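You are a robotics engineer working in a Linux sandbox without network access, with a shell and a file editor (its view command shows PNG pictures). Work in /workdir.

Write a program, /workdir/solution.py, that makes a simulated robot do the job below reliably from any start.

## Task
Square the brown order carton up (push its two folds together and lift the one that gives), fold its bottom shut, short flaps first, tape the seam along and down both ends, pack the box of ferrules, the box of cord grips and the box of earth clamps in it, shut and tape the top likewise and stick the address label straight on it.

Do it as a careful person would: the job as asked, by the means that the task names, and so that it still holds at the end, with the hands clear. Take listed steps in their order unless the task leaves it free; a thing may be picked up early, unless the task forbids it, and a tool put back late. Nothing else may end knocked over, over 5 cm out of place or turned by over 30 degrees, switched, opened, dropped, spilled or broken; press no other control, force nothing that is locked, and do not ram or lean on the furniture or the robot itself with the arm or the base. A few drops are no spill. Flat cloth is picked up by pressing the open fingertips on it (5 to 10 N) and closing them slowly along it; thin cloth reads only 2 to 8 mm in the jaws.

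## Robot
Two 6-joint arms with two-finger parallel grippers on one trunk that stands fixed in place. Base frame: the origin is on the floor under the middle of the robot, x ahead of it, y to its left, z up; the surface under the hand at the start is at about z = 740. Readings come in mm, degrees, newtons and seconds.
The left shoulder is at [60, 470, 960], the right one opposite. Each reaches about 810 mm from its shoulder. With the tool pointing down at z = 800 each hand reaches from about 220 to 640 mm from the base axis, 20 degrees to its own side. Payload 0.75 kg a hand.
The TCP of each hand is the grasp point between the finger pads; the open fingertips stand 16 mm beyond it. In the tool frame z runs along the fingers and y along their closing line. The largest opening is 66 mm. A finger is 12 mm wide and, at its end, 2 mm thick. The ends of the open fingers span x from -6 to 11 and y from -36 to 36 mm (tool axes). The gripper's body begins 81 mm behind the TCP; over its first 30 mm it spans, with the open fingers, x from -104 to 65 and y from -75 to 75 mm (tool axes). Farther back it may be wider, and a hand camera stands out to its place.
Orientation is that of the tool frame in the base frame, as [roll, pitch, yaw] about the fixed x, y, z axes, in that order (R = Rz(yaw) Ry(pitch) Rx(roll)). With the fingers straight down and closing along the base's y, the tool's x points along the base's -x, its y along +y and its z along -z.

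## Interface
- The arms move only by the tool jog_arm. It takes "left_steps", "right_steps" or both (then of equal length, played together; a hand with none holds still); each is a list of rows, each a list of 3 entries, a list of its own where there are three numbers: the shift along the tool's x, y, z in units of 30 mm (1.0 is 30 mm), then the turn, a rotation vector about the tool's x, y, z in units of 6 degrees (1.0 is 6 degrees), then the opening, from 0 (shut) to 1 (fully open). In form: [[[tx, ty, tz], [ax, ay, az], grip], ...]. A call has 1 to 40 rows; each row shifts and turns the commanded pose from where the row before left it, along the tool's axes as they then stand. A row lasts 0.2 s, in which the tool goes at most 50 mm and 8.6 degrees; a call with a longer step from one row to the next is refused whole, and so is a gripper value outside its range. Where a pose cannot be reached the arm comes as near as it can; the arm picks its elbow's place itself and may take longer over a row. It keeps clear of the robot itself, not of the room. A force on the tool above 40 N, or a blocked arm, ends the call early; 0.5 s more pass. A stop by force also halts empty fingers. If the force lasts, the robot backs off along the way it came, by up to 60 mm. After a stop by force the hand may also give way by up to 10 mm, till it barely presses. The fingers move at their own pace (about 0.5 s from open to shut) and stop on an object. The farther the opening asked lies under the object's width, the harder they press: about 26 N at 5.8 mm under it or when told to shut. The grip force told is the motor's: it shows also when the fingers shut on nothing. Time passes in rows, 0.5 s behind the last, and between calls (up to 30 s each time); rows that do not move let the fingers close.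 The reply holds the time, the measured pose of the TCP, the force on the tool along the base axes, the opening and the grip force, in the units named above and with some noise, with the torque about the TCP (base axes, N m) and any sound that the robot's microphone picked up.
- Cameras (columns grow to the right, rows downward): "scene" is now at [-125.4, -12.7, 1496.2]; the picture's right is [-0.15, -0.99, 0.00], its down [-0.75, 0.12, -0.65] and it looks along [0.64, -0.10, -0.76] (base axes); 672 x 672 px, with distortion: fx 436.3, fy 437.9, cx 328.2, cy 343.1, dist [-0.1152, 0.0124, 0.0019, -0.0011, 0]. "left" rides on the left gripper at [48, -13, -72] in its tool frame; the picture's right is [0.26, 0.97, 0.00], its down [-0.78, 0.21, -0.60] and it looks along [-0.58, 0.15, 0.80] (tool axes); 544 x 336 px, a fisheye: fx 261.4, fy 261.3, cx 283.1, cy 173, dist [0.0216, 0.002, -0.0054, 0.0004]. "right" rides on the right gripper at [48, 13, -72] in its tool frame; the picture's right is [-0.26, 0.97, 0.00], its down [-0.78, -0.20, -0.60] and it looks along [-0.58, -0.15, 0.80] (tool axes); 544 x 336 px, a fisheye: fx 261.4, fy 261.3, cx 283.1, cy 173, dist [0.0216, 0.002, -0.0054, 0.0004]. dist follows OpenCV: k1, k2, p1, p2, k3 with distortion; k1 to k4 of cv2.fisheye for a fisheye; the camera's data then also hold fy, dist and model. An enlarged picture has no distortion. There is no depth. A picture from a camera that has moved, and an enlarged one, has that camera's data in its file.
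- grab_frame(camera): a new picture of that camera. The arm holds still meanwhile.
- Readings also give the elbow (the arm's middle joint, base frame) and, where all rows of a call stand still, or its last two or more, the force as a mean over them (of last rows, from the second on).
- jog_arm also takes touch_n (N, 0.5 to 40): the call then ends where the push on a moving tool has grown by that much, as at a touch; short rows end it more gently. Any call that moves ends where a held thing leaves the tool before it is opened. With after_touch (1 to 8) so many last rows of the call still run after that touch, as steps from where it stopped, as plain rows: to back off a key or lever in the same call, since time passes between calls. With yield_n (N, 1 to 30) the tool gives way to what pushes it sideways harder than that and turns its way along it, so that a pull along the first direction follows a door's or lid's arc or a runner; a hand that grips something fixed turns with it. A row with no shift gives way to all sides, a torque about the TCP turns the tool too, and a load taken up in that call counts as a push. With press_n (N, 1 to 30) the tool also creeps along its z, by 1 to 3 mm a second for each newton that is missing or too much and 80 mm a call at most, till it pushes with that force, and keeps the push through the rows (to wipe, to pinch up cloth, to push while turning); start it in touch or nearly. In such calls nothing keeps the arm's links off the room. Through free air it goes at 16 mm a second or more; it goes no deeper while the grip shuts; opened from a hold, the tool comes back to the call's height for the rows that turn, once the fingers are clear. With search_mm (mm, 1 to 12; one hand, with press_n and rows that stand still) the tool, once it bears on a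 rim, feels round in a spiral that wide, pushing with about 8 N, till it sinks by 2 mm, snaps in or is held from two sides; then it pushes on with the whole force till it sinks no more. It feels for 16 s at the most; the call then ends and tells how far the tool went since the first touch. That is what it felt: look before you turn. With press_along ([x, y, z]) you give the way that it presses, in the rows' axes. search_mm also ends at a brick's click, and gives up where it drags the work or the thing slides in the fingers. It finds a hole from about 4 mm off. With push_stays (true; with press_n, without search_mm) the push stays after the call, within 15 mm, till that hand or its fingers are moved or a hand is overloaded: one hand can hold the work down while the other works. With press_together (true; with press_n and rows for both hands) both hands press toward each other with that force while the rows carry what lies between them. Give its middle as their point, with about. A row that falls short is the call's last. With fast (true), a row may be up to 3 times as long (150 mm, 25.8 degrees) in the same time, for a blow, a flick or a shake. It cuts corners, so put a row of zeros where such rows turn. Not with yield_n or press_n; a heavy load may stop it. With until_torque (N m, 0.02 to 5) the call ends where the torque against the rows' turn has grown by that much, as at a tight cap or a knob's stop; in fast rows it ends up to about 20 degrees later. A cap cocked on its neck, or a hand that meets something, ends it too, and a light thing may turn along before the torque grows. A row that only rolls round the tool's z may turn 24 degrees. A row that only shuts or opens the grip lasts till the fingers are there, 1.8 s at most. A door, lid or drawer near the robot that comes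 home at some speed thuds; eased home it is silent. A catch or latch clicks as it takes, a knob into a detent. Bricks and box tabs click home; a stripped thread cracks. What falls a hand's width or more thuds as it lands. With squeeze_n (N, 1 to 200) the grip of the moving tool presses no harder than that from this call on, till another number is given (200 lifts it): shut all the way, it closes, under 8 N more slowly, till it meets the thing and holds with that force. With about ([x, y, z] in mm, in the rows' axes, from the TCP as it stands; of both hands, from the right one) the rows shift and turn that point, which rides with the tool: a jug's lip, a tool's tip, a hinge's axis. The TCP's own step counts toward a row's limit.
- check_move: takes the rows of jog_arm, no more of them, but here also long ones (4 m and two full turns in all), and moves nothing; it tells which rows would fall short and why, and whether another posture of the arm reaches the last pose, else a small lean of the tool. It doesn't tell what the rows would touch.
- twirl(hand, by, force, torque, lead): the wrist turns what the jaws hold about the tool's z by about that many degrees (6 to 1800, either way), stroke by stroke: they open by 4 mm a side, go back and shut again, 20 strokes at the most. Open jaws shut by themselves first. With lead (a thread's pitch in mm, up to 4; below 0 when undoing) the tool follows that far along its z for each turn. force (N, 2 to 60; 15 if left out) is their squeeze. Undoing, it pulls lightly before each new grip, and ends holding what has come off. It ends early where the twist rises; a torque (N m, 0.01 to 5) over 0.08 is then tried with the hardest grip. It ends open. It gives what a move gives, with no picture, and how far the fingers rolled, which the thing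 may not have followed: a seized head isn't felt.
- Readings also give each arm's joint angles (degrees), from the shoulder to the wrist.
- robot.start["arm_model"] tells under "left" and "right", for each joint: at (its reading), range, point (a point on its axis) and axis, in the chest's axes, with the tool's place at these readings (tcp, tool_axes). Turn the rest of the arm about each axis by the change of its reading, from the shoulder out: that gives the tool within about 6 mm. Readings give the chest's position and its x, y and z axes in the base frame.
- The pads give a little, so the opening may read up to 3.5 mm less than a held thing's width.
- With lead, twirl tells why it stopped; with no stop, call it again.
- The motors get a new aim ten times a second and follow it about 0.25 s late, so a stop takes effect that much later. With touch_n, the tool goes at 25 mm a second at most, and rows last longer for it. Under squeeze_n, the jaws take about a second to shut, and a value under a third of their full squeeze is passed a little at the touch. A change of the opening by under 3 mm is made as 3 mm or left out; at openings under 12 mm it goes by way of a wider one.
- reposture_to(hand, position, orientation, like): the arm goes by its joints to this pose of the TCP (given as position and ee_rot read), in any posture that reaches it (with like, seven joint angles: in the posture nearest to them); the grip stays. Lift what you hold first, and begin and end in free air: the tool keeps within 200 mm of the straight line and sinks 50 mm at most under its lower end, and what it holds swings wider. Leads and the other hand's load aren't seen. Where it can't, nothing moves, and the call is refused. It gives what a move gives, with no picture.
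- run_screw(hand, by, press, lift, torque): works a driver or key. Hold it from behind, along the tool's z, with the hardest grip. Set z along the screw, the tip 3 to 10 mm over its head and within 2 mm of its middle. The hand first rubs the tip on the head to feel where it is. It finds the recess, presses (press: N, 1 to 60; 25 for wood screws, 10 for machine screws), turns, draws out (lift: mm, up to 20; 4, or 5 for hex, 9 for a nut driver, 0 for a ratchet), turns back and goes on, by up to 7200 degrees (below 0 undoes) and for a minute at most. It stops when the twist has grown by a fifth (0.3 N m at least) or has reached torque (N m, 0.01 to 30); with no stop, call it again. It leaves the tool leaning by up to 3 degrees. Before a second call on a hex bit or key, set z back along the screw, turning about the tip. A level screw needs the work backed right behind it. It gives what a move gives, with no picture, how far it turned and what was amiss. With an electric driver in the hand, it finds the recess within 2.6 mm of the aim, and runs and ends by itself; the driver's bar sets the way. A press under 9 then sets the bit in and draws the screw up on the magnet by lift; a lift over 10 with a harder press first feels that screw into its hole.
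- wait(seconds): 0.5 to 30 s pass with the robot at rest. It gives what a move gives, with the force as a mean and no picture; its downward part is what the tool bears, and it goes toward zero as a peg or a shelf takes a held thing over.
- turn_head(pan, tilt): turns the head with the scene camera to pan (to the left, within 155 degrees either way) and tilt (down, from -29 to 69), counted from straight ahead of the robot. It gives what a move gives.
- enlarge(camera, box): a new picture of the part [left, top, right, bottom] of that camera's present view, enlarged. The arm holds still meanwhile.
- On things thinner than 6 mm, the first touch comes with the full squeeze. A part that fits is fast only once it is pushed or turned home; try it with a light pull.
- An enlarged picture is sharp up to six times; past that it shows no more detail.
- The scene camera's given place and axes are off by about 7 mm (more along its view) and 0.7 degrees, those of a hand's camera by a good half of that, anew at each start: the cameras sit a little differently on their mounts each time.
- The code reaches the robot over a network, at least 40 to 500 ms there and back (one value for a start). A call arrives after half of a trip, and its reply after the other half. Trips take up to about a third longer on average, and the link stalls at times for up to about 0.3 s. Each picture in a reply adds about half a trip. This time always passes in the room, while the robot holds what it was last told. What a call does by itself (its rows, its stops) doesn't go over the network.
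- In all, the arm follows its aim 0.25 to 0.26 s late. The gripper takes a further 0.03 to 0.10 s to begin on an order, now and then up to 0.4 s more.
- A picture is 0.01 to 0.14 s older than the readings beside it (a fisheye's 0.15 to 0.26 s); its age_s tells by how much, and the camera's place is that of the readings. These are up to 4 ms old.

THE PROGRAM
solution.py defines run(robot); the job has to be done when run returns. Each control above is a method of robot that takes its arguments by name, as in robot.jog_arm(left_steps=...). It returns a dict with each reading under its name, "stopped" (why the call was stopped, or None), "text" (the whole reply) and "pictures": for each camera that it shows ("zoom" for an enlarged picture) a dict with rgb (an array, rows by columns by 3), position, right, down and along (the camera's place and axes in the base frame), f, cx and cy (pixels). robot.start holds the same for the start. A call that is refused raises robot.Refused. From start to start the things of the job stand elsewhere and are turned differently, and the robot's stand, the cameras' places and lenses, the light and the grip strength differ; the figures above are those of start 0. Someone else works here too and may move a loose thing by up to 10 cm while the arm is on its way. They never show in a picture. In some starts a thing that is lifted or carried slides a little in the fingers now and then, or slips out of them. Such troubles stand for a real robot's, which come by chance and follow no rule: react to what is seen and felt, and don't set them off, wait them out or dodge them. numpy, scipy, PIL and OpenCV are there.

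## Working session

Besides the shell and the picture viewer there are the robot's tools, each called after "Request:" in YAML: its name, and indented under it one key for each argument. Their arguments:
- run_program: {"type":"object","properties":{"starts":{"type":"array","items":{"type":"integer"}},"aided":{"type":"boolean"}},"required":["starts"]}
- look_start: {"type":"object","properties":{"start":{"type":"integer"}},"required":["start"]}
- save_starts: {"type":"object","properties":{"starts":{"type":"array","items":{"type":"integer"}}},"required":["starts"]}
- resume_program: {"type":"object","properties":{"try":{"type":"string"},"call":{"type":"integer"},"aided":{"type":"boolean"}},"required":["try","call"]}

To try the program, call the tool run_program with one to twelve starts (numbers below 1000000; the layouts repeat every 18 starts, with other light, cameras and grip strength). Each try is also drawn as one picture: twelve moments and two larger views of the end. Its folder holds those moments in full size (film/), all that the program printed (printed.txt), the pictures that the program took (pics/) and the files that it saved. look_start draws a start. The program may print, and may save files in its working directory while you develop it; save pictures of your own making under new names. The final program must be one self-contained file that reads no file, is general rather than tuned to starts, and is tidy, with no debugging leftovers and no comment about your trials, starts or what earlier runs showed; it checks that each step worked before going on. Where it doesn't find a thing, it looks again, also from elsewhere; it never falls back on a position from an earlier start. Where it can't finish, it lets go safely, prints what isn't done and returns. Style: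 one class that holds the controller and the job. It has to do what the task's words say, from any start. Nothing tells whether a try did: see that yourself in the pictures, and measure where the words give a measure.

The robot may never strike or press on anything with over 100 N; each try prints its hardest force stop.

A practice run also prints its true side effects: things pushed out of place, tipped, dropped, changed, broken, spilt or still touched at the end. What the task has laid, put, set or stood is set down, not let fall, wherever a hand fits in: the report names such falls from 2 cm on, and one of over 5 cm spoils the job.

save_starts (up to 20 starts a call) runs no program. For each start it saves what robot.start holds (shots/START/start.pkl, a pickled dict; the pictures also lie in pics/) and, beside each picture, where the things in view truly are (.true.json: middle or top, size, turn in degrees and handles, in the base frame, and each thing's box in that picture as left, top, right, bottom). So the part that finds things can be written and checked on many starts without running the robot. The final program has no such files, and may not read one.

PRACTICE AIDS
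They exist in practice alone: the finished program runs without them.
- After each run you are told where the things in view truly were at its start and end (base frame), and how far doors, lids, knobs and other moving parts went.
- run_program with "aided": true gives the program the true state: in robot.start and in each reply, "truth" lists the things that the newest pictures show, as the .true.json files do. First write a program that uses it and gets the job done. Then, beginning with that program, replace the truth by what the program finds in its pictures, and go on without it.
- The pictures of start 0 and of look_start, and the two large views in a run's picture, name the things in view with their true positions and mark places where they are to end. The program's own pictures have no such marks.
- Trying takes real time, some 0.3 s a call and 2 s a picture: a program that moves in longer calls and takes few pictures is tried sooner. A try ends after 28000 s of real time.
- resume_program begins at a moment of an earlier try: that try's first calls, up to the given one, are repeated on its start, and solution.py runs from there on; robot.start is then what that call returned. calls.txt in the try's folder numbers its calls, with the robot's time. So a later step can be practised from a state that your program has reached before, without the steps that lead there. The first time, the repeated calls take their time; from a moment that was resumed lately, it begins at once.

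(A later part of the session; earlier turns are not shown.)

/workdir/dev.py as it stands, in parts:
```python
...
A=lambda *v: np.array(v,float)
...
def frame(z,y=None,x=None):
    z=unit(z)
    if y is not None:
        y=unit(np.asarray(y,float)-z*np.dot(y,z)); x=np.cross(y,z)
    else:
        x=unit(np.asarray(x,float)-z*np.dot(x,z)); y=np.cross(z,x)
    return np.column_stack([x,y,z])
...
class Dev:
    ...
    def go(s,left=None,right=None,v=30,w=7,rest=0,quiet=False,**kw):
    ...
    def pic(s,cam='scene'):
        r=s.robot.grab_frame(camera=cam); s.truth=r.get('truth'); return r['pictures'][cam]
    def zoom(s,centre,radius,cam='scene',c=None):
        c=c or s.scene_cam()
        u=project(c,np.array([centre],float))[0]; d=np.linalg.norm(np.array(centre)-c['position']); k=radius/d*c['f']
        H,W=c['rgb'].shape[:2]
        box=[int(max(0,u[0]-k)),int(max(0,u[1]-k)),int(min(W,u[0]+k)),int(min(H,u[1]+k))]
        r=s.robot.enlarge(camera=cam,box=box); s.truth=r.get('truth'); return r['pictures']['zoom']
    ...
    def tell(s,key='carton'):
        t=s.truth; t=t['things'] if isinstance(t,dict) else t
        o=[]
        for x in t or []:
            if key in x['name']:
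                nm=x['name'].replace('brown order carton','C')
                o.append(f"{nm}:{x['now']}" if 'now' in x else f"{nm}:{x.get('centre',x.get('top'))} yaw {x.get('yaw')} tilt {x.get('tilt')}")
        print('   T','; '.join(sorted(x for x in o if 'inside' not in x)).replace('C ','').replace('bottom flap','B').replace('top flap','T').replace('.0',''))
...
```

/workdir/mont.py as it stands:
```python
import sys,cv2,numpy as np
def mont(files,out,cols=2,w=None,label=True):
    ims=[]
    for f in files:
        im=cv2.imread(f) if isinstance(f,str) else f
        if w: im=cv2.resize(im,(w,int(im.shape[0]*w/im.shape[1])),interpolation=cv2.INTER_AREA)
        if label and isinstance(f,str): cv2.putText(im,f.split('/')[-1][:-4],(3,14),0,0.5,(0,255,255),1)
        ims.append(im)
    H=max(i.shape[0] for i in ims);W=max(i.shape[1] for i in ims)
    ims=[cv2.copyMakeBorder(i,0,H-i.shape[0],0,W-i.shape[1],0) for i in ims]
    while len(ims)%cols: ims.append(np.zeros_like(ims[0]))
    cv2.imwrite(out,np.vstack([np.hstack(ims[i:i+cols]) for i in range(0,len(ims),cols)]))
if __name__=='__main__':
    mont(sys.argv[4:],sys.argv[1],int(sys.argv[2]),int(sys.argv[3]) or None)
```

Request:
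run_program:
  starts: [0]
  aided: true

```text
start 0: the program crashed; ended at 0 s after 0 calls; force stops 0; side effects: none; picture: runs/014_start0/film.png
truly, at the start (base frame, mm): brown order carton middle [408.0, -176.0, 742.0], turned -93.0 degrees; box of ferrules middle [296.0, 17.0, 765.0], turned -86.0 degrees; brown order carton inside top [358.0, -173.0, 813.0], turned -93.0 degrees; box of cord grips middle [388.0, 19.0, 766.0], turned -93.0 degrees; box of earth clamps middle [480.0, 20.0, 764.0], turned -87.0 degrees; address label middle [476.0, 187.0, 815.0], turned -93.0 degrees; brown order carton back top flap middle [492.0, -320.0, 751.0], turned to 0.0 degrees (shut 90.0, open 0.0); brown order carton back wall middle [401.0, -315.0, 751.0], turned to 178.0 degrees (shut 90.0, open 0.0); order tray middle [388.0, 19.0, 745.0], turned -89.0 degrees; label feeder middle [509.0, 185.0, 777.0], turned -93.0 degrees; brown order carton back bottom flap middle [309.0, -311.0, 751.0], turned to 0.0 degrees (shut 90.0, open 0.0); brown order carton front top flap middle [499.0, -180.0, 742.0], turned to 0.0 degrees (shut 90.0, open 0.0); green tape gun middle [485.0, -535.0, 769.0], turned 3.0 degrees; brown order carton left top flap middle [497.0, -150.0, 748.0], turned to 0.0 degrees (shut 90.0, open 0.0); carton leaflet middle [693.0, -194.0, 873.0], turned -95.0 degrees; brown order carton left wall middle [409.0, -146.0, 748.0], turned to 2.0 degrees (shut 90.0, open 0.0)
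truly, at the end (base frame, mm): brown order carton middle [408.0, -176.0, 742.0], turned -93.0 degrees; box of ferrules middle [296.0, 17.0, 765.0], turned -86.0 degrees; brown order carton inside top [358.0, -173.0, 813.0], turned -93.0 degrees; box of cord grips middle [388.0, 19.0, 766.0], turned -93.0 degrees; box of earth clamps middle [480.0, 20.0, 764.0], turned -87.0 degrees; address label middle [476.0, 187.0, 815.0], turned -93.0 degrees; brown order carton back top flap middle [492.0, -320.0, 751.0], turned to 0.0 degrees (shut 90.0, open 0.0); brown order carton back wall middle [401.0, -315.0, 751.0], turned to 178.0 degrees (shut 90.0, open 0.0); order tray middle [388.0, 19.0, 745.0], turned -89.0 degrees; label feeder middle [509.0, 185.0, 777.0], turned -93.0 degrees; brown order carton back bottom flap middle [309.0, -311.0, 751.0], turned to 0.0 degrees (shut 90.0, open 0.0); brown order carton front top flap middle [499.0, -180.0, 742.0], turned to 0.0 degrees (shut 90.0, open 0.0); green tape gun middle [485.0, -535.0, 769.0], turned 3.0 degrees; brown order carton left top flap middle [497.0, -150.0, 748.0], turned to 0.0 degrees (shut 90.0, open 0.0); carton leaflet middle [693.0, -194.0, 873.0], turned -95.0 degrees; brown order carton left wall middle [409.0, -146.0, 748.0], turned to 2.0 degrees (shut 90.0, open 0.0)
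truly, parts that move: brown order carton back top flap turns from 90 (shut) to 0 (open) degrees: 0 at the start, 0 to 0 on the way, 0 at the end; brown order carton back wall turns from 90 (shut) to 0 (open) degrees: 178 at the start, 178 to 178 on the way, 178 at the end; brown order carton back bottom flap turns from 90 (shut) to 0 (open) degrees: 0 at the start, 0 to 0 on the way, 0 at the end; brown order carton front top flap turns from 90 (shut) to 0 (open) degrees: 0 at the start, 0 to 0 on the way, 0 at the end; brown order carton left top flap turns from 90 (shut) to 0 (open) degrees: 0 at the start, 0 to 0 on the way, 0 at the end; brown order carton left wall turns from 90 (shut) to 0 (open) degrees: 2 at the start, 2 to 2 on the way, 2 at the end
[ 612.5 -566.1  872.6] None
Traceback (most recent call last):
  File "solution.py", line 10, in run
    d.goq(right=(p,R),rest=2)
    ~~~~~^^^^^^^^^^^^^^^^^^^^
  File "/workdir/dev.py", line 155, in _goq
    ways={h:s.jway(h,*x,flip=flip) for h,x in (('left',left),('right',right)) if x is not None}
            ~~~~~~^^^^^^^^^^^^^^^^
  File "/workdir/dev.py", line 151, in _jway
    assert q1 is not None and np.all((q1>LIM[:,0])&(q1<LIM[:,1])),(h,q1)
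           ^^^^^^^^^^^^^^^^^^^^^^^^^^^^^^^^^^^^^^^^^^^^^^^^^^^^^^
AssertionError: ('right', None)
```

```bash
cd /workdir; cat > solution.py <<'EOF'
import sys; sys.path.insert(0,'/workdir')
from dev import *
import time
def run(robot):
    d=Dev(robot); t0=time.time(); Z=A(0,0,1)
    ex=A(np.cos(np.radians(3)),np.sin(np.radians(3)),0); ey=np.cross(Z,ex); o=A(485,-535,0)
    G=lambda x,y,z: o+x*ex+y*ey+z*Z
    R=frame(-Z,x=-ex)
    d.goq(right=(G(165,-30,830),frame(-Z+0.35*ex,x=-ex)),rest=2)
    c=d.pic('right'); d.zoom(G(125,-35,780),50,'right',c)
    d.goq(right=(G(-52,-16,860),R,0.8))
    d.go(right=(G(-52,-16,765),R),v=10,rest=3)
    d.pic('right')
    d.go(right=(None,None,0),rest=4)
    d.go(right=(G(-52,-16,865),R),v=6,rest=3)
    d.zoom(G(0,0,850),220); d.tell('gun'); d.pic('right')
    d.go(right=(None,None),rest=15)
    d.zoom(G(0,0,850),220); d.tell('gun')
    print(time.time()-t0)
EOF
```

```text
(no output)
```

Request:
run_program:
  starts: [0]
  aided: true

```text
start 0: the program ran to its end; ended at 22 s after 13 calls; force stops 0; side effects: oc gun is still touched; picture: runs/015_start0/film.png
truly, at the start (base frame, mm): brown order carton middle [408.0, -176.0, 742.0], turned -93.0 degrees; box of ferrules middle [296.0, 17.0, 765.0], turned -86.0 degrees; brown order carton inside top [358.0, -173.0, 813.0], turned -93.0 degrees; box of cord grips middle [388.0, 19.0, 766.0], turned -93.0 degrees; box of earth clamps middle [480.0, 20.0, 764.0], turned -87.0 degrees; address label middle [476.0, 187.0, 815.0], turned -93.0 degrees; brown order carton back top flap middle [492.0, -320.0, 751.0], turned to 0.0 degrees (shut 90.0, open 0.0); brown order carton back wall middle [401.0, -315.0, 751.0], turned to 178.0 degrees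 (shut 90.0, open 0.0); order tray middle [388.0, 19.0, 745.0], turned -89.0 degrees; label feeder middle [509.0, 185.0, 777.0], turned -93.0 degrees; brown order carton back bottom flap middle [309.0, -311.0, 751.0], turned to 0.0 degrees (shut 90.0, open 0.0); brown order carton front top flap middle [499.0, -180.0, 742.0], turned to 0.0 degrees (shut 90.0, open 0.0); green tape gun middle [485.0, -535.0, 769.0], turned 3.0 degrees; brown order carton left top flap middle [497.0, -150.0, 748.0], turned to 0.0 degrees (shut 90.0, open 0.0); carton leaflet middle [693.0, -194.0, 873.0], turned -95.0 degrees; brown order carton left wall middle [409.0, -146.0, 748.0], turned to 2.0 degrees (shut 90.0, open 0.0)
truly, at the end (base frame, mm): brown order carton middle [408.0, -176.0, 742.0], turned -93.0 degrees; box of ferrules middle [296.0, 17.0, 765.0], turned -86.0 degrees; brown order carton inside top [358.0, -173.0, 813.0], turned -93.0 degrees; box of cord grips middle [388.0, 19.0, 766.0], turned -93.0 degrees; box of earth clamps middle [480.0, 20.0, 764.0], turned -87.0 degrees; address label middle [476.0, 187.0, 815.0], turned -93.0 degrees; green tape gun middle [476.0, -532.0, 830.0], turned 0.0 degrees; brown order carton right wall middle [399.0, -346.0, 744.0], turned to 2.0 degrees (shut 90.0, open 0.0); brown order carton right top flap middle [486.0, -350.0, 744.0], turned to -0.0 degrees (shut 90.0, open 0.0); brown order carton back wall middle [401.0, -315.0, 751.0], turned to 178.0 degrees (shut 90.0, open 0.0); brown order carton back top flap middle [492.0, -320.0, 751.0], turned to 0.0 degrees (shut 90.0, open 0.0); brown order carton right bottom flap middle [312.0, -341.0, 744.0], turned to -0.0 degrees (shut 90.0, open 0.0); order tray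 middle [388.0, 19.0, 745.0], turned -89.0 degrees; brown order carton back bottom flap middle [309.0, -311.0, 751.0], turned to 0.0 degrees (shut 90.0, open 0.0); label feeder middle [509.0, 185.0, 777.0], turned -93.0 degrees; brown order carton left bottom flap middle [322.0, -141.0, 748.0], turned to 0.0 degrees (shut 90.0, open 0.0)
truly, parts that move: brown order carton back top flap turns from 90 (shut) to 0 (open) degrees: 0 at the start, 0 to 0 on the way, 0 at the end; brown order carton back wall turns from 90 (shut) to 0 (open) degrees: 178 at the start, 178 to 178 on the way, 178 at the end; brown order carton back bottom flap turns from 90 (shut) to 0 (open) degrees: 0 at the start, 0 to 0 on the way, 0 at the end; brown order carton front top flap turns from 90 (shut) to 0 (open) degrees: 0 at the start, 0 to 0 on the way, 0 at the end; brown order carton left top flap turns from 90 (shut) to 0 (open) degrees: 0 at the start, 0 to 0 on the way, 0 at the end; brown order carton left wall turns from 90 (shut) to 0 (open) degrees: 2 at the start, 2 to 2 on the way, 2 at the end; brown order carton left bottom flap turns from 90 (shut) to 0 (open) degrees: 0 at the start, 0 to 0 on the way, 0 at the end; brown order carton front bottom flap turns from 90 (shut) to 0 (open) degrees: 0 at the start, 0 to 0 on the way, 0 at the end
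t3 R p [ 649.4 -553.8  829.6] err [-1.9  2.5 -0.4] [ 0.4  0.6 -0.2] F [-8.1  2.3  0.9] w 66.0 0.1 q [-10  45  67   6  50 -15]
t6 R p [ 437.3 -551.1  854.7] err [ 3.4  2.6 -5.3] [0.9 0.1 0.1] F [ 7.7 -2.3 -3.2] w 53.0 0.0 q [-12  17 109   1  55 -16]
t10 R p [ 437.5 -551.7  769.5] err [3.6 2.  4.5] [ 0.4 -0.8  0.1] F [ 1.8 -1.1  3. ] w 53.0 0.2 q [-12  27 112   1  39 -16]
t12 R p [ 437.3 -552.2  769.1] err [3.4 1.5 4.1] [ 0.4 -0.9  0.2] F [ 0.4 -0.9  6.8] w 21.8 25.8 q [-13  28 113   1  39 -17]
t16 R p [ 427.2 -549.5  852.1] err [ -6.7   4.2 -12.9] [1.1 1.7 0.3] F [ 1.   0.3 -9.8] w 21.6 26.3 q [-13  16 110   1  55 -16]
   T green tape gun:[475, -532, 829] yaw 0 tilt 25
t21 R p [ 428.5 -549.7  853.7] err [ -5.4   4.  -11.3] [1.  1.4 0.3] F [ 1.9 -1.3 -9.1] w 21.6 26.1 q [-13  16 110   1  55 -16]
   T green tape gun:[476, -532, 830] yaw 0 tilt 26
21.125096559524536
```

```bash
cd /workdir; python3 mont.py v/a.png 3 560 $(ls runs/015_start0/pics/*.png | grep -v -e 000_ -e scene)
```

```text
(no output)
```

View /workdir/v/a.png

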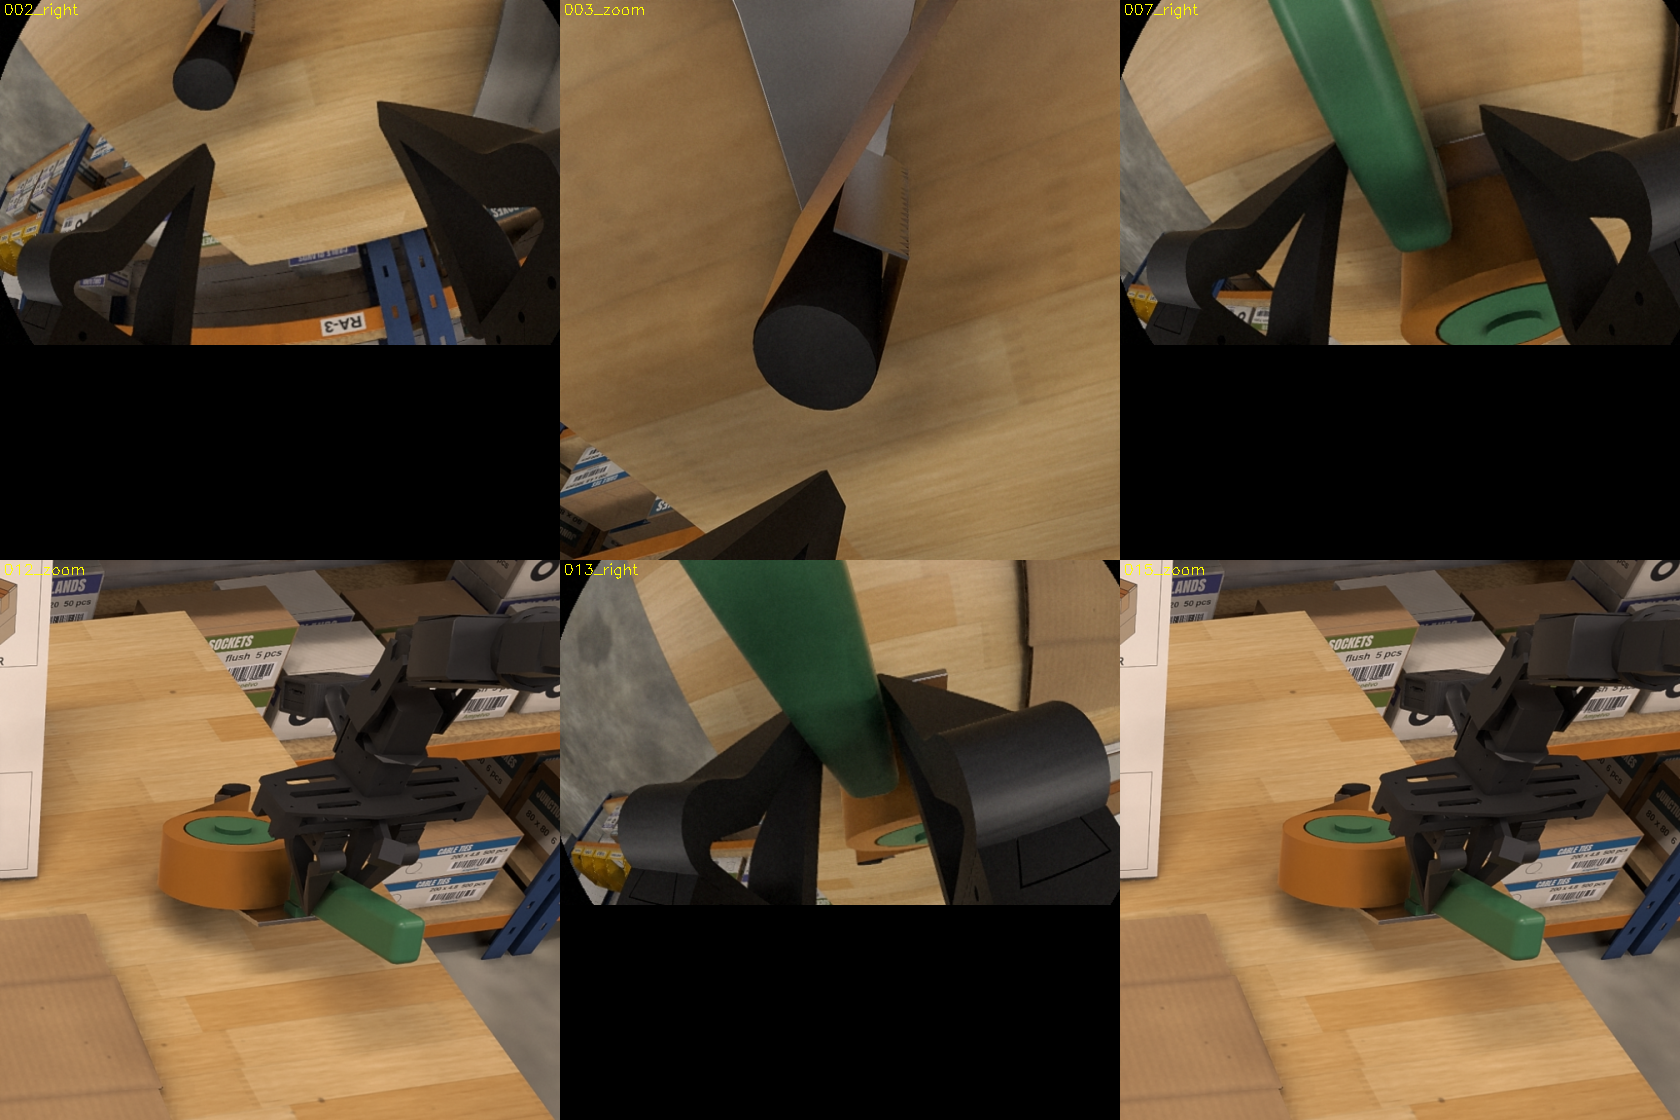

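```bash
cd /workdir; cat runs/015_start0/calls.txt | tr '\n' ';'; cat > solution.py <<'EOF'
import sys; sys.path.insert(0,'/workdir')
from dev import *
import time
def run(robot):
    d=Dev(robot); t0=time.time(); Z=A(0,0,1)
    ex=A(np.cos(np.radians(3)),np.sin(np.radians(3)),0); ey=np.cross(Z,ex); o=A(485,-535,0)
    G=lambda x,y,z: o+x*ex+y*ey+z*Z
    R=frame(-Z,x=-ex)
    def weigh():
        p=d.cmd['right'][0]; F=[]
        for dz in (30,0):
            d.go(right=(p+dz*Z,None),v=4,rest=4,quiet=True); F.append(d.r['right_contact_force']+d.r['right_moment'])
        print('weigh',np.round(np.mean(F,0),2).tolist())
    d.go(right=(G(-52,-16,1020),R),v=30,rest=1); weigh()
    d.go(right=(G(-50,-16,830),R),v=30)
    d.go(right=(G(-48,-16,759),R),v=10,rest=3)
    d.go(right=(None,None,0),rest=4)
    for z in (820,880,940,1020):
        d.go(right=(G(-48+(min(z,940)-760)*.3,-16,z),R),v=8,rest=3)
        d.zoom(G(0,0,z-60),220); d.tell('gun')
    weigh()
    print(time.time()-t0)
EOF
```

```text
1 3.4 s jog_arm;2 3.6 s grab_frame;3 3.9 s enlarge;4 6.4 s jog_arm;5 9.7 s jog_arm;6 9.9 s grab_frame;7 11.8 s jog_arm;8 16.5 s jog_arm;9 16.7 s grab_frame;10 17.0 s enlarge;11 17.2 s grab_frame;12 21.2 s jog_arm;13 21.4 s enlarge;
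```

Request:
resume_program:
  try: "015_start0"
  call: 4
  aided: true

```text
start 0: the program ran to its end; ended at 41 s after 17 calls; force stops 0; side effects: oc gun is still touched; picture: runs/016_start0/film.png
truly, at the start (base frame, mm): brown order carton middle [408.0, -176.0, 742.0], turned -93.0 degrees; box of ferrules middle [296.0, 17.0, 765.0], turned -86.0 degrees; brown order carton inside top [358.0, -173.0, 813.0], turned -93.0 degrees; box of cord grips middle [388.0, 19.0, 766.0], turned -93.0 degrees; box of earth clamps middle [480.0, 20.0, 764.0], turned -87.0 degrees; address label middle [476.0, 187.0, 815.0], turned -93.0 degrees; brown order carton back top flap middle [492.0, -320.0, 751.0], turned to 0.0 degrees (shut 90.0, open 0.0); brown order carton back wall middle [401.0, -315.0, 751.0], turned to 178.0 degrees (shut 90.0, open 0.0); order tray middle [388.0, 19.0, 745.0], turned -89.0 degrees; label feeder middle [509.0, 185.0, 777.0], turned -93.0 degrees; brown order carton back bottom flap middle [309.0, -311.0, 751.0], turned to 0.0 degrees (shut 90.0, open 0.0); brown order carton front top flap middle [499.0, -180.0, 742.0], turned to 0.0 degrees (shut 90.0, open 0.0); green tape gun middle [485.0, -535.0, 769.0], turned 3.0 degrees; brown order carton left top flap middle [497.0, -150.0, 748.0], turned to 0.0 degrees (shut 90.0, open 0.0); carton leaflet middle [693.0, -194.0, 873.0], turned -95.0 degrees; brown order carton left wall middle [409.0, -146.0, 748.0], turned to 2.0 degrees (shut 90.0, open 0.0)
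truly, at the end (base frame, mm): brown order carton middle [408.0, -176.0, 742.0], turned -93.0 degrees; box of ferrules middle [296.0, 17.0, 765.0], turned -86.0 degrees; brown order carton inside top [358.0, -173.0, 813.0], turned -93.0 degrees; box of cord grips middle [388.0, 19.0, 766.0], turned -93.0 degrees; box of earth clamps middle [480.0, 20.0, 764.0], turned -87.0 degrees; address label middle [476.0, 187.0, 815.0], turned -93.0 degrees; green tape gun middle [533.0, -534.0, 978.0], turned -2.0 degrees; order tray middle [388.0, 19.0, 745.0], turned -89.0 degrees; label feeder middle [509.0, 185.0, 777.0], turned -93.0 degrees; brown order carton right top flap middle [486.0, -350.0, 744.0], turned to -0.0 degrees (shut 90.0, open 0.0); brown order carton back top flap middle [492.0, -320.0, 751.0], turned to 0.0 degrees (shut 90.0, open 0.0); brown order carton right wall middle [399.0, -346.0, 744.0], turned to 2.0 degrees (shut 90.0, open 0.0); brown order carton left bottom flap middle [322.0, -141.0, 748.0], turned to 0.0 degrees (shut 90.0, open 0.0); brown order carton back wall middle [401.0, -315.0, 751.0], turned to 178.0 degrees (shut 90.0, open 0.0); brown order carton left wall middle [409.0, -146.0, 748.0], turned to 2.0 degrees (shut 90.0, open 0.0); brown order carton front bottom flap middle [317.0, -171.0, 742.0], turned to 0.0 degrees (shut 90.0, open 0.0)
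truly, parts that move: brown order carton back top flap turns from 90 (shut) to 0 (open) degrees: 0 at the start, 0 to 0 on the way, 0 at the end; brown order carton back wall turns from 90 (shut) to 0 (open) degrees: 178 at the start, 178 to 178 on the way, 178 at the end; brown order carton back bottom flap turns from 90 (shut) to 0 (open) degrees: 0 at the start, 0 to 0 on the way, 0 at the end; brown order carton front top flap turns from 90 (shut) to 0 (open) degrees: 0 at the start, 0 to 0 on the way, 0 at the end; brown order carton left top flap turns from 90 (shut) to 0 (open) degrees: 0 at the start, 0 to 0 on the way, 0 at the end; brown order carton left wall turns from 90 (shut) to 0 (open) degrees: 2 at the start, 2 to 2 on the way, 2 at the end; brown order carton left bottom flap turns from 90 (shut) to 0 (open) degrees: 0 at the start, 0 to 0 on the way, 0 at the end; brown order carton front bottom flap turns from 90 (shut) to 0 (open) degrees: 0 at the start, 0 to 0 on the way, 0 at the end
state restored
t8 R p [ 432.7 -550.8 1011.4] err [-1.2  2.9 -8.6] [1.  0.9 0.4] F [ 1.1  0.1 -4.7] w 53.0 0.0 q [-13   6  92   1  83 -16]
weigh [3.05, -0.9, -1.3, 0.05, -0.01, 0.02]
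t17 R p [ 438.5 -553.4  834.8] err [2.6 0.2 4.8] [ 0.3 -0.7 -0.1] F [ 1.6 -0.2  2.3] w 53.0 0.0 q [-13  19 110   1  50 -16]
t20 R p [ 440.7 -552.1  763. ] err [2.8 1.4 4. ] [ 0.2 -0.7  0. ] F [ 0.6 -0.9  3.6] w 53.0 0.0 q [-12  29 112   1  39 -16]
t22 R p [ 440.7 -552.2  762.5] err [2.8 1.3 3.5] [ 0.2 -0.7  0. ] F [-0.2 -0.1  7.1] w 22.1 25.6 q [-12  29 112   1  39 -16]
t24 R p [ 447.5 -550.4  806.4] err [ -8.4   2.1 -13.6] [ 0.8  1.8 -0.1] F [  1.5  -1.  -10.1] w 21.6 25.8 q [-12  25 107   1  50 -15]
   T green tape gun:[495, -533, 801] yaw -1 tilt 13
t28 R p [ 466.7 -549.7  865.7] err [ -7.2   1.9 -14.3] [ 0.8  2.  -0.1] F [  1.1   0.4 -10. ] w 21.6 26.0 q [-11  21 100   0  62 -14]
   T green tape gun:[512, -532, 843] yaw -1 tilt 32
t31 R p [ 486.1 -549.7  923.5] err [ -5.7   1.  -16.5] [ 0.8  2.1 -0.2] F [ 1.4 -1.2 -8.7] w 21.8 26.4 q [-11  20  89   0  73 -14]
   T green tape gun:[529, -532, 892] yaw -1 tilt 42
t35 R p [ 488.5 -550.2 1001.4] err [ -3.3   0.5 -18.6] [ 0.9  2.2 -0.1] F [ 2.  -0.1 -8.3] w 21.6 25.7 q [-11  17  78   0  87 -14]
   T green tape gun:[531, -533, 970] yaw -2 tilt 42
weigh [6.05, -1.1, -5.75, -0.0, 0.24, -0.01]
29.574812412261963
```

```bash
cd /workdir; python3 mont.py v/a.png 4 420 $(ls runs/016_start0/pics/*zoom.png | tail -4)
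```

```text
(no output)
```

View /workdir/v/a.png

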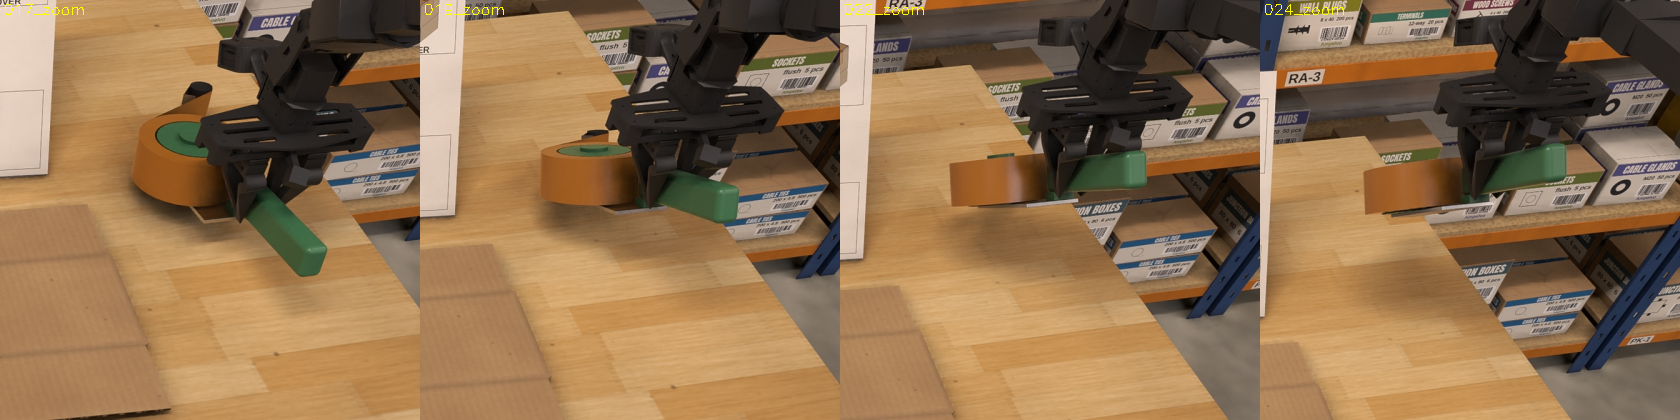

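```bash
cd /workdir; ls; cat dev.py; cat solution.py
```

```text
__pycache__
dev.py
mont.py
pics
runs
shots
solution.py
start0
states
t1.py
v
import numpy as np, cv2, json, os, pickle
from scipy.spatial.transform import Rotation as Ro
np.set_printoptions(precision=1, suppress=True, linewidth=200)
A=lambda *v: np.array(v,float)
def unit(v): v=np.asarray(v,float); return v/np.linalg.norm(v)
def rot(axis,deg): return Ro.from_rotvec(unit(axis)*np.radians(deg)).as_matrix()
def frame(z,y=None,x=None):
    z=unit(z)
    if y is not None:
        y=unit(np.asarray(y,float)-z*np.dot(y,z)); x=np.cross(y,z)
    else:
        x=unit(np.asarray(x,float)-z*np.dot(x,z)); y=np.cross(z,x)
    return np.column_stack([x,y,z])
DOWN=frame([0,0,-1],[0,1,0])
def rv(R): return np.degrees(Ro.from_matrix(R).as_rotvec())
def eul(e): return Ro.from_euler('xyz',e,degrees=True).as_matrix()
class Dev:
    def __init__(s,robot):
        s.robot=robot; s.r=robot.start; s.cmd={}; s.g={}; s.n=0
        for h in ('left','right'):
            s.cmd[h]=s.pose(h); s.g[h]=s.r[h+'_grip_width']/66 if s.r[h+'_gripper_force']<3 else 0
        s.g={h:min(1,max(0,v)) for h,v in s.g.items()}
        f=s.key()
        if os.path.exists(f): s.cmd,s.g=pickle.load(open(f,'rb')); print('state restored')
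    def key(s): return '/workdir/states/%.1f_%.0f_%.0f.pkl'%(s.r['clock'],s.r['left_position'][1],s.r['right_position'][0])
    def keep(s): pickle.dump((s.cmd,s.g),open(s.key(),'wb'))
    def pose(s,h): return np.array(s.r[h+'_position'],float), eul(s.r[h+'_ee_rot'])
    def rows(s,h,way,n):
        p,R=s.cmd[h]; g=s.g[h]; out=[]
        for w,k in zip(way,n):
            w=w or (None,None,None)
            p1=p if w[0] is None else np.asarray(w[0],float); R1=R if w[1] is None else w[1]
            if len(w)>2 and w[2] is not None: g=w[2]
            d=rv(R.T@R1)/k; dp=(p1-p)/k
            for i in range(k):
                out.append([(R.T@dp/30).tolist(),(d/6).tolist(),float(g)])
                R=R@Ro.from_rotvec(np.radians(d)).as_matrix()
            p=p1
        return out,(p,R),g
    def count(s,h,way,v,w):
        p,R=s.cmd[h]; n=[]
        for x in way:
            x=x or (None,None)
            p1=p if x[0] is None else np.asarray(x[0],float); R1=R if x[1] is None else x[1]
            n.append(max(1,int(np.ceil(max(np.linalg.norm(p1-p)/v,np.linalg.norm(rv(R.T@R1))/w)))))
            p,R=p1,R1
        return n
    def go(s,left=None,right=None,v=30,w=7,rest=0,quiet=False,**kw):
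        ways={h:(x if isinstance(x,list) else [x]) for h,x in (('left',left),('right',right)) if x is not None}
        m=max(len(x) for x in ways.values())
        ways={h:x+[None]*(m-len(x)+rest) for h,x in ways.items()}
        n=np.max([s.count(h,x,v,w) for h,x in ways.items()],axis=0)
        R={}
        for h,x in ways.items(): R[h],s.cmd[h],s.g[h]=s.rows(h,x,n)
        for i in range(0,int(sum(n)),40):
            s.r=s.robot.jog_arm(**{h+'_steps':x[i:i+40] for h,x in R.items()},**kw)
            extra=[l for l in s.r['text'].split('\n') if not l.startswith(('left_','right_','clock','chest','head','left joints','right joints','truth'))]
            if extra: print('   !',' | '.join(extra).replace('the force on the tool changed by as much as was asked; the commanded pose now lies on the row\'s line, as far along as the tool got','touch')[:300])
            if s.r['stopped'] or 'out of reach' in s.r['text']:
                for h in ways: s.cmd[h]=s.pose(h)
                break
        if not quiet:
            for h in ways: s.show(h)
        if 'press_n' in kw or 'yield_n' in kw:
            for h in ways: s.cmd[h]=s.pose(h)
        s.keep()
        return s.r
    def show(s,h):
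        p,R=s.pose(h); c,Rc=s.cmd[h]
        print(f"t{s.r['clock']:.0f} {h[0].upper()} p",p,'err',p-c,rv(R@Rc.T),'F',np.array(s.r[h+'_contact_force']),'w',s.r[h+'_grip_width'],s.r[h+'_gripper_force'],'q',np.round(np.delete(s.r[h+'_joint angles'],2)).astype(int))
    def pic(s,cam='scene'):
        r=s.robot.grab_frame(camera=cam); s.truth=r.get('truth'); return r['pictures'][cam]
    def zoom(s,centre,radius,cam='scene',c=None):
        c=c or s.scene_cam()
        u=project(c,np.array([centre],float))[0]; d=np.linalg.norm(np.array(centre)-c['position']); k=radius/d*c['f']
        H,W=c['rgb'].shape[:2]
        box=[int(max(0,u[0]-k)),int(max(0,u[1]-k)),int(min(W,u[0]+k)),int(min(H,u[1]+k))]
        r=s.robot.enlarge(camera=cam,box=box); s.truth=r.get('truth'); return r['pictures']['zoom']
    def scene_cam(s):
        if not hasattr(s,'sc'): s.sc=s.pic()
        return s.sc
    def tell(s,key='carton'):
        t=s.truth; t=t['things'] if isinstance(t,dict) else t
        o=[]
        for x in t or []:
            if key in x['name']:
                nm=x['name'].replace('brown order carton','C')
                o.append(f"{nm}:{x['now']}" if 'now' in x else f"{nm}:{x.get('centre',x.get('top'))} yaw {x.get('yaw')} tilt {x.get('tilt')}")
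        print('   T','; '.join(sorted(x for x in o if 'inside' not in x)).replace('C ','').replace('bottom flap','B').replace('top flap','T').replace('.0',''))
def project(c,P):
    Q=(np.asarray(P,float)-c['position'])@np.array([c['right'],c['down'],c['along']]).T
    x,y=Q[...,0]/Q[...,2],Q[...,1]/Q[...,2]
    if c.get('model')=='radial':
        k1,k2,p1,p2,k3=c['dist']; r2=x*x+y*y; g=1+k1*r2+k2*r2**2+k3*r2**3
        x,y=x*g+2*p1*x*y+p2*(r2+2*x*x),y*g+p1*(r2+2*y*y)+2*p2*x*y
    elif c.get('model')=='fisheye':
        r=np.hypot(Q[...,0],Q[...,1]); t=np.arctan2(r,Q[...,2]); k=c['dist']
        td=t*(1+k[0]*t**2+k[1]*t**4+k[2]*t**6+k[3]*t**8); x,y=Q[...,0]/r*td,Q[...,1]/r*td
    return np.stack([c['f']*x+c['cx'],c.get('fy',c['f'])*y+c['cy']],-1)
def ray(c,uv):
    uv=np.asarray(uv,float).reshape(-1,1,2)
    K=np.array([[c['f'],0,c['cx']],[0,c.get('fy',c['f']),c['cy']],[0,0,1]])
    if c.get('model')=='radial': n=cv2.undistortPoints(uv,K,np.array(c['dist'],float))
    elif c.get('model')=='fisheye': n=cv2.fisheye.undistortPoints(uv,K,np.array(c['dist'],float))
    else: n=cv2.undistortPoints(uv,K,None)
    n=n.reshape(-1,2); d=np.c_[n,np.ones(len(n))]@np.array([c['right'],c['down'],c['along']])
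    return d/np.linalg.norm(d,axis=1,keepdims=True)
def onz(c,uv,z):
    d=ray(c,uv); p=np.array(c['position']); return p+d*((z-p[2])/d[:,2])[:,None]
def load(f):
    c=json.load(open(f[:-4]+'.json')); c={k:(np.array(v) if isinstance(v,list) else v) for k,v in c.items()}
    c['rgb']=cv2.imread(f)[...,::-1].copy(); return c
def campose(h,eye,target,up):
    sg=1 if h=='right' else -1
    Cr=np.column_stack([A(-0.26*sg,0.97,0),A(-0.78,-0.2*sg,-0.6),A(-0.58,-0.15*sg,0.8)])
    u,_,vt=np.linalg.svd(Cr); Cr=u@vt
    al=unit(np.asarray(target,float)-eye); dn=unit(-np.asarray(up,float)+al*np.dot(up,al)); rt=np.cross(dn,al)
    R=np.column_stack([rt,dn,al])@Cr.T
    return np.asarray(eye,float)-R@A(48,13*sg,-72),R
LIM=A([-175,175],[-104,70],[2,178],[-175,175],[-105,126],[-175,175])
def fk(h,q):
    sg=1 if h=='right' else -1
    R=rot([0,0,1],sg*q[0]); p=A(60,-470*sg,960)
    R=R@rot([0,1,0],q[1]); e=p+R@A(60,0,300)
    R=R@rot([0,1,0],q[2]-90); w=e+R@A(300,0,0)
    R=R@rot([1,0,0],sg*q[3])@rot([0,1,0],q[4])@rot([1,0,0],sg*q[5])
    T=R@np.column_stack([[0,0,-1],[0,1,0],[1,0,0]])
    return w+199.7*T[:,2],T,e,w
def ik(h,p,T,flip=False):
    sg=1 if h=='right' else -1
    w=np.asarray(p,float)-199.7*T[:,2]-A(60,-470*sg,960)
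    az=np.degrees(np.arctan2(w[1],w[0])); r=np.hypot(w[0],w[1]); D=np.hypot(r,w[2]); a=np.hypot(60,300)
    if D>a+300-0.5: return None
    el=np.degrees(np.arctan2(w[2],r)); b=np.degrees(np.arccos((a*a+D*D-300**2)/(2*a*D))); g=np.degrees(np.arccos((a*a+300**2-D*D)/(2*a*300)))
    q2=90-(el+b)-np.degrees(np.arctan2(60,300)); pitch=-(el+b)+(180-g); q3=pitch-q2+90
    M=(rot([0,0,1],az)@rot([0,1,0],pitch)).T@T@np.column_stack([[0,0,-1],[0,1,0],[1,0,0]]).T
    q4,q5,q6=Ro.from_matrix(M).as_euler('XYX',degrees=True)
    if flip: q4,q5,q6=(q4+360)%360-180,-q5,(q6+360)%360-180
    return A(sg*az,q2,q3,sg*q4,q5,sg*q6)
def ok(h,p,T):
    q=ik(h,p,T)
    return q is not None and bool(np.all((q>LIM[:,0])&(q<LIM[:,1])))
def truth(s,name):
    t=s['truth']; t=t['things'] if isinstance(t,dict) else t
    return next((x for x in t if x['name']==name),None)
def _q(s,h): return np.delete(s.r[h+'_joint angles'],2).astype(float)
def _jway(s,h,p,R,g=None,flip=False,q6=None):
    q0=ik(h,*s.cmd[h],flip=s.q(h)[4]<0); qm=s.q(h)
    if q0 is None: q0=qm
    q0=q0+360*np.round((qm-q0)/360); q1=ik(h,p,R,flip)
    assert q1 is not None and np.all((q1>LIM[:,0])&(q1<LIM[:,1])),(h,q1)
    n=int(max(2,np.max(np.abs(q1-q0)/A(4,4,5,7,7,7))))+1
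    return [fk(h,q0+(q1-q0)*t)[:2]+(g,) for t in np.linspace(0,1,n+1)[1:]]
def _goq(s,left=None,right=None,flip=False,**kw):
    ways={h:s.jway(h,*x,flip=flip) for h,x in (('left',left),('right',right)) if x is not None}
    return s.go(**ways,v=45,w=8.4,**kw)
Dev.q=_q; Dev.jway=_jway; Dev.goq=_goq
def ortho(c,o,ex,ey,xr,yr,s=3,grid=20,gamma=0.8):
    xx,yy=np.meshgrid(np.arange(xr[0],xr[1],1/s),np.arange(yr[1],yr[0],-1/s))
    P=np.asarray(o,float)+xx[...,None]*np.asarray(ex,float)+yy[...,None]*np.asarray(ey,float)
    uv=project(c,P).astype(np.float32)
    im=cv2.remap(c['rgb'][...,::-1].copy(),uv[...,0],uv[...,1],cv2.INTER_LINEAR)
    im=(255*(im/255.)**gamma).astype(np.uint8)
    if grid:
        ov=im.copy()
        for x in range(int(np.ceil(xr[0]/grid))*grid,int(xr[1]),grid):
            k=int((x-xr[0])*s); cv2.line(ov,(k,0),(k,im.shape[0]),(255,0,0),1); cv2.putText(im,str(x),(k,12),0,.4,(0,0,255)); cv2.putText(ov,str(x),(k,12),0,.4,(0,0,255))
        for y in range(int(np.ceil(yr[0]/grid))*grid,int(yr[1]),grid):
            k=int((yr[1]-y)*s); cv2.line(ov,(0,k),(im.shape[1],k),(255,0,0),1); cv2.putText(im,str(y),(0,k),0,.4,(0,0,255)); cv2.putText(ov,str(y),(0,k),0,.4,(0,0,255))
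        im=cv2.addWeighted(im,.6,ov,.4,0)
    return im
import sys; sys.path.insert(0,'/workdir')
from dev import *
import time
def run(robot):
    d=Dev(robot); t0=time.time(); Z=A(0,0,1)
    ex=A(np.cos(np.radians(3)),np.sin(np.radians(3)),0); ey=np.cross(Z,ex); o=A(485,-535,0)
    G=lambda x,y,z: o+x*ex+y*ey+z*Z
    R=frame(-Z,x=-ex)
    def weigh():
        p=d.cmd['right'][0]; F=[]
        for dz in (30,0):
            d.go(right=(p+dz*Z,None),v=4,rest=4,quiet=True); F.append(d.r['right_contact_force']+d.r['right_moment'])
        print('weigh',np.round(np.mean(F,0),2).tolist())
    d.go(right=(G(-52,-16,1020),R),v=30,rest=1); weigh()
    d.go(right=(G(-50,-16,830),R),v=30)
    d.go(right=(G(-48,-16,759),R),v=10,rest=3)
    d.go(right=(None,None,0),rest=4)
    for z in (820,880,940,1020):
        d.go(right=(G(-48+(min(z,940)-760)*.3,-16,z),R),v=8,rest=3)
        d.zoom(G(0,0,z-60),220); d.tell('gun')
    weigh()
    print(time.time()-t0)
```

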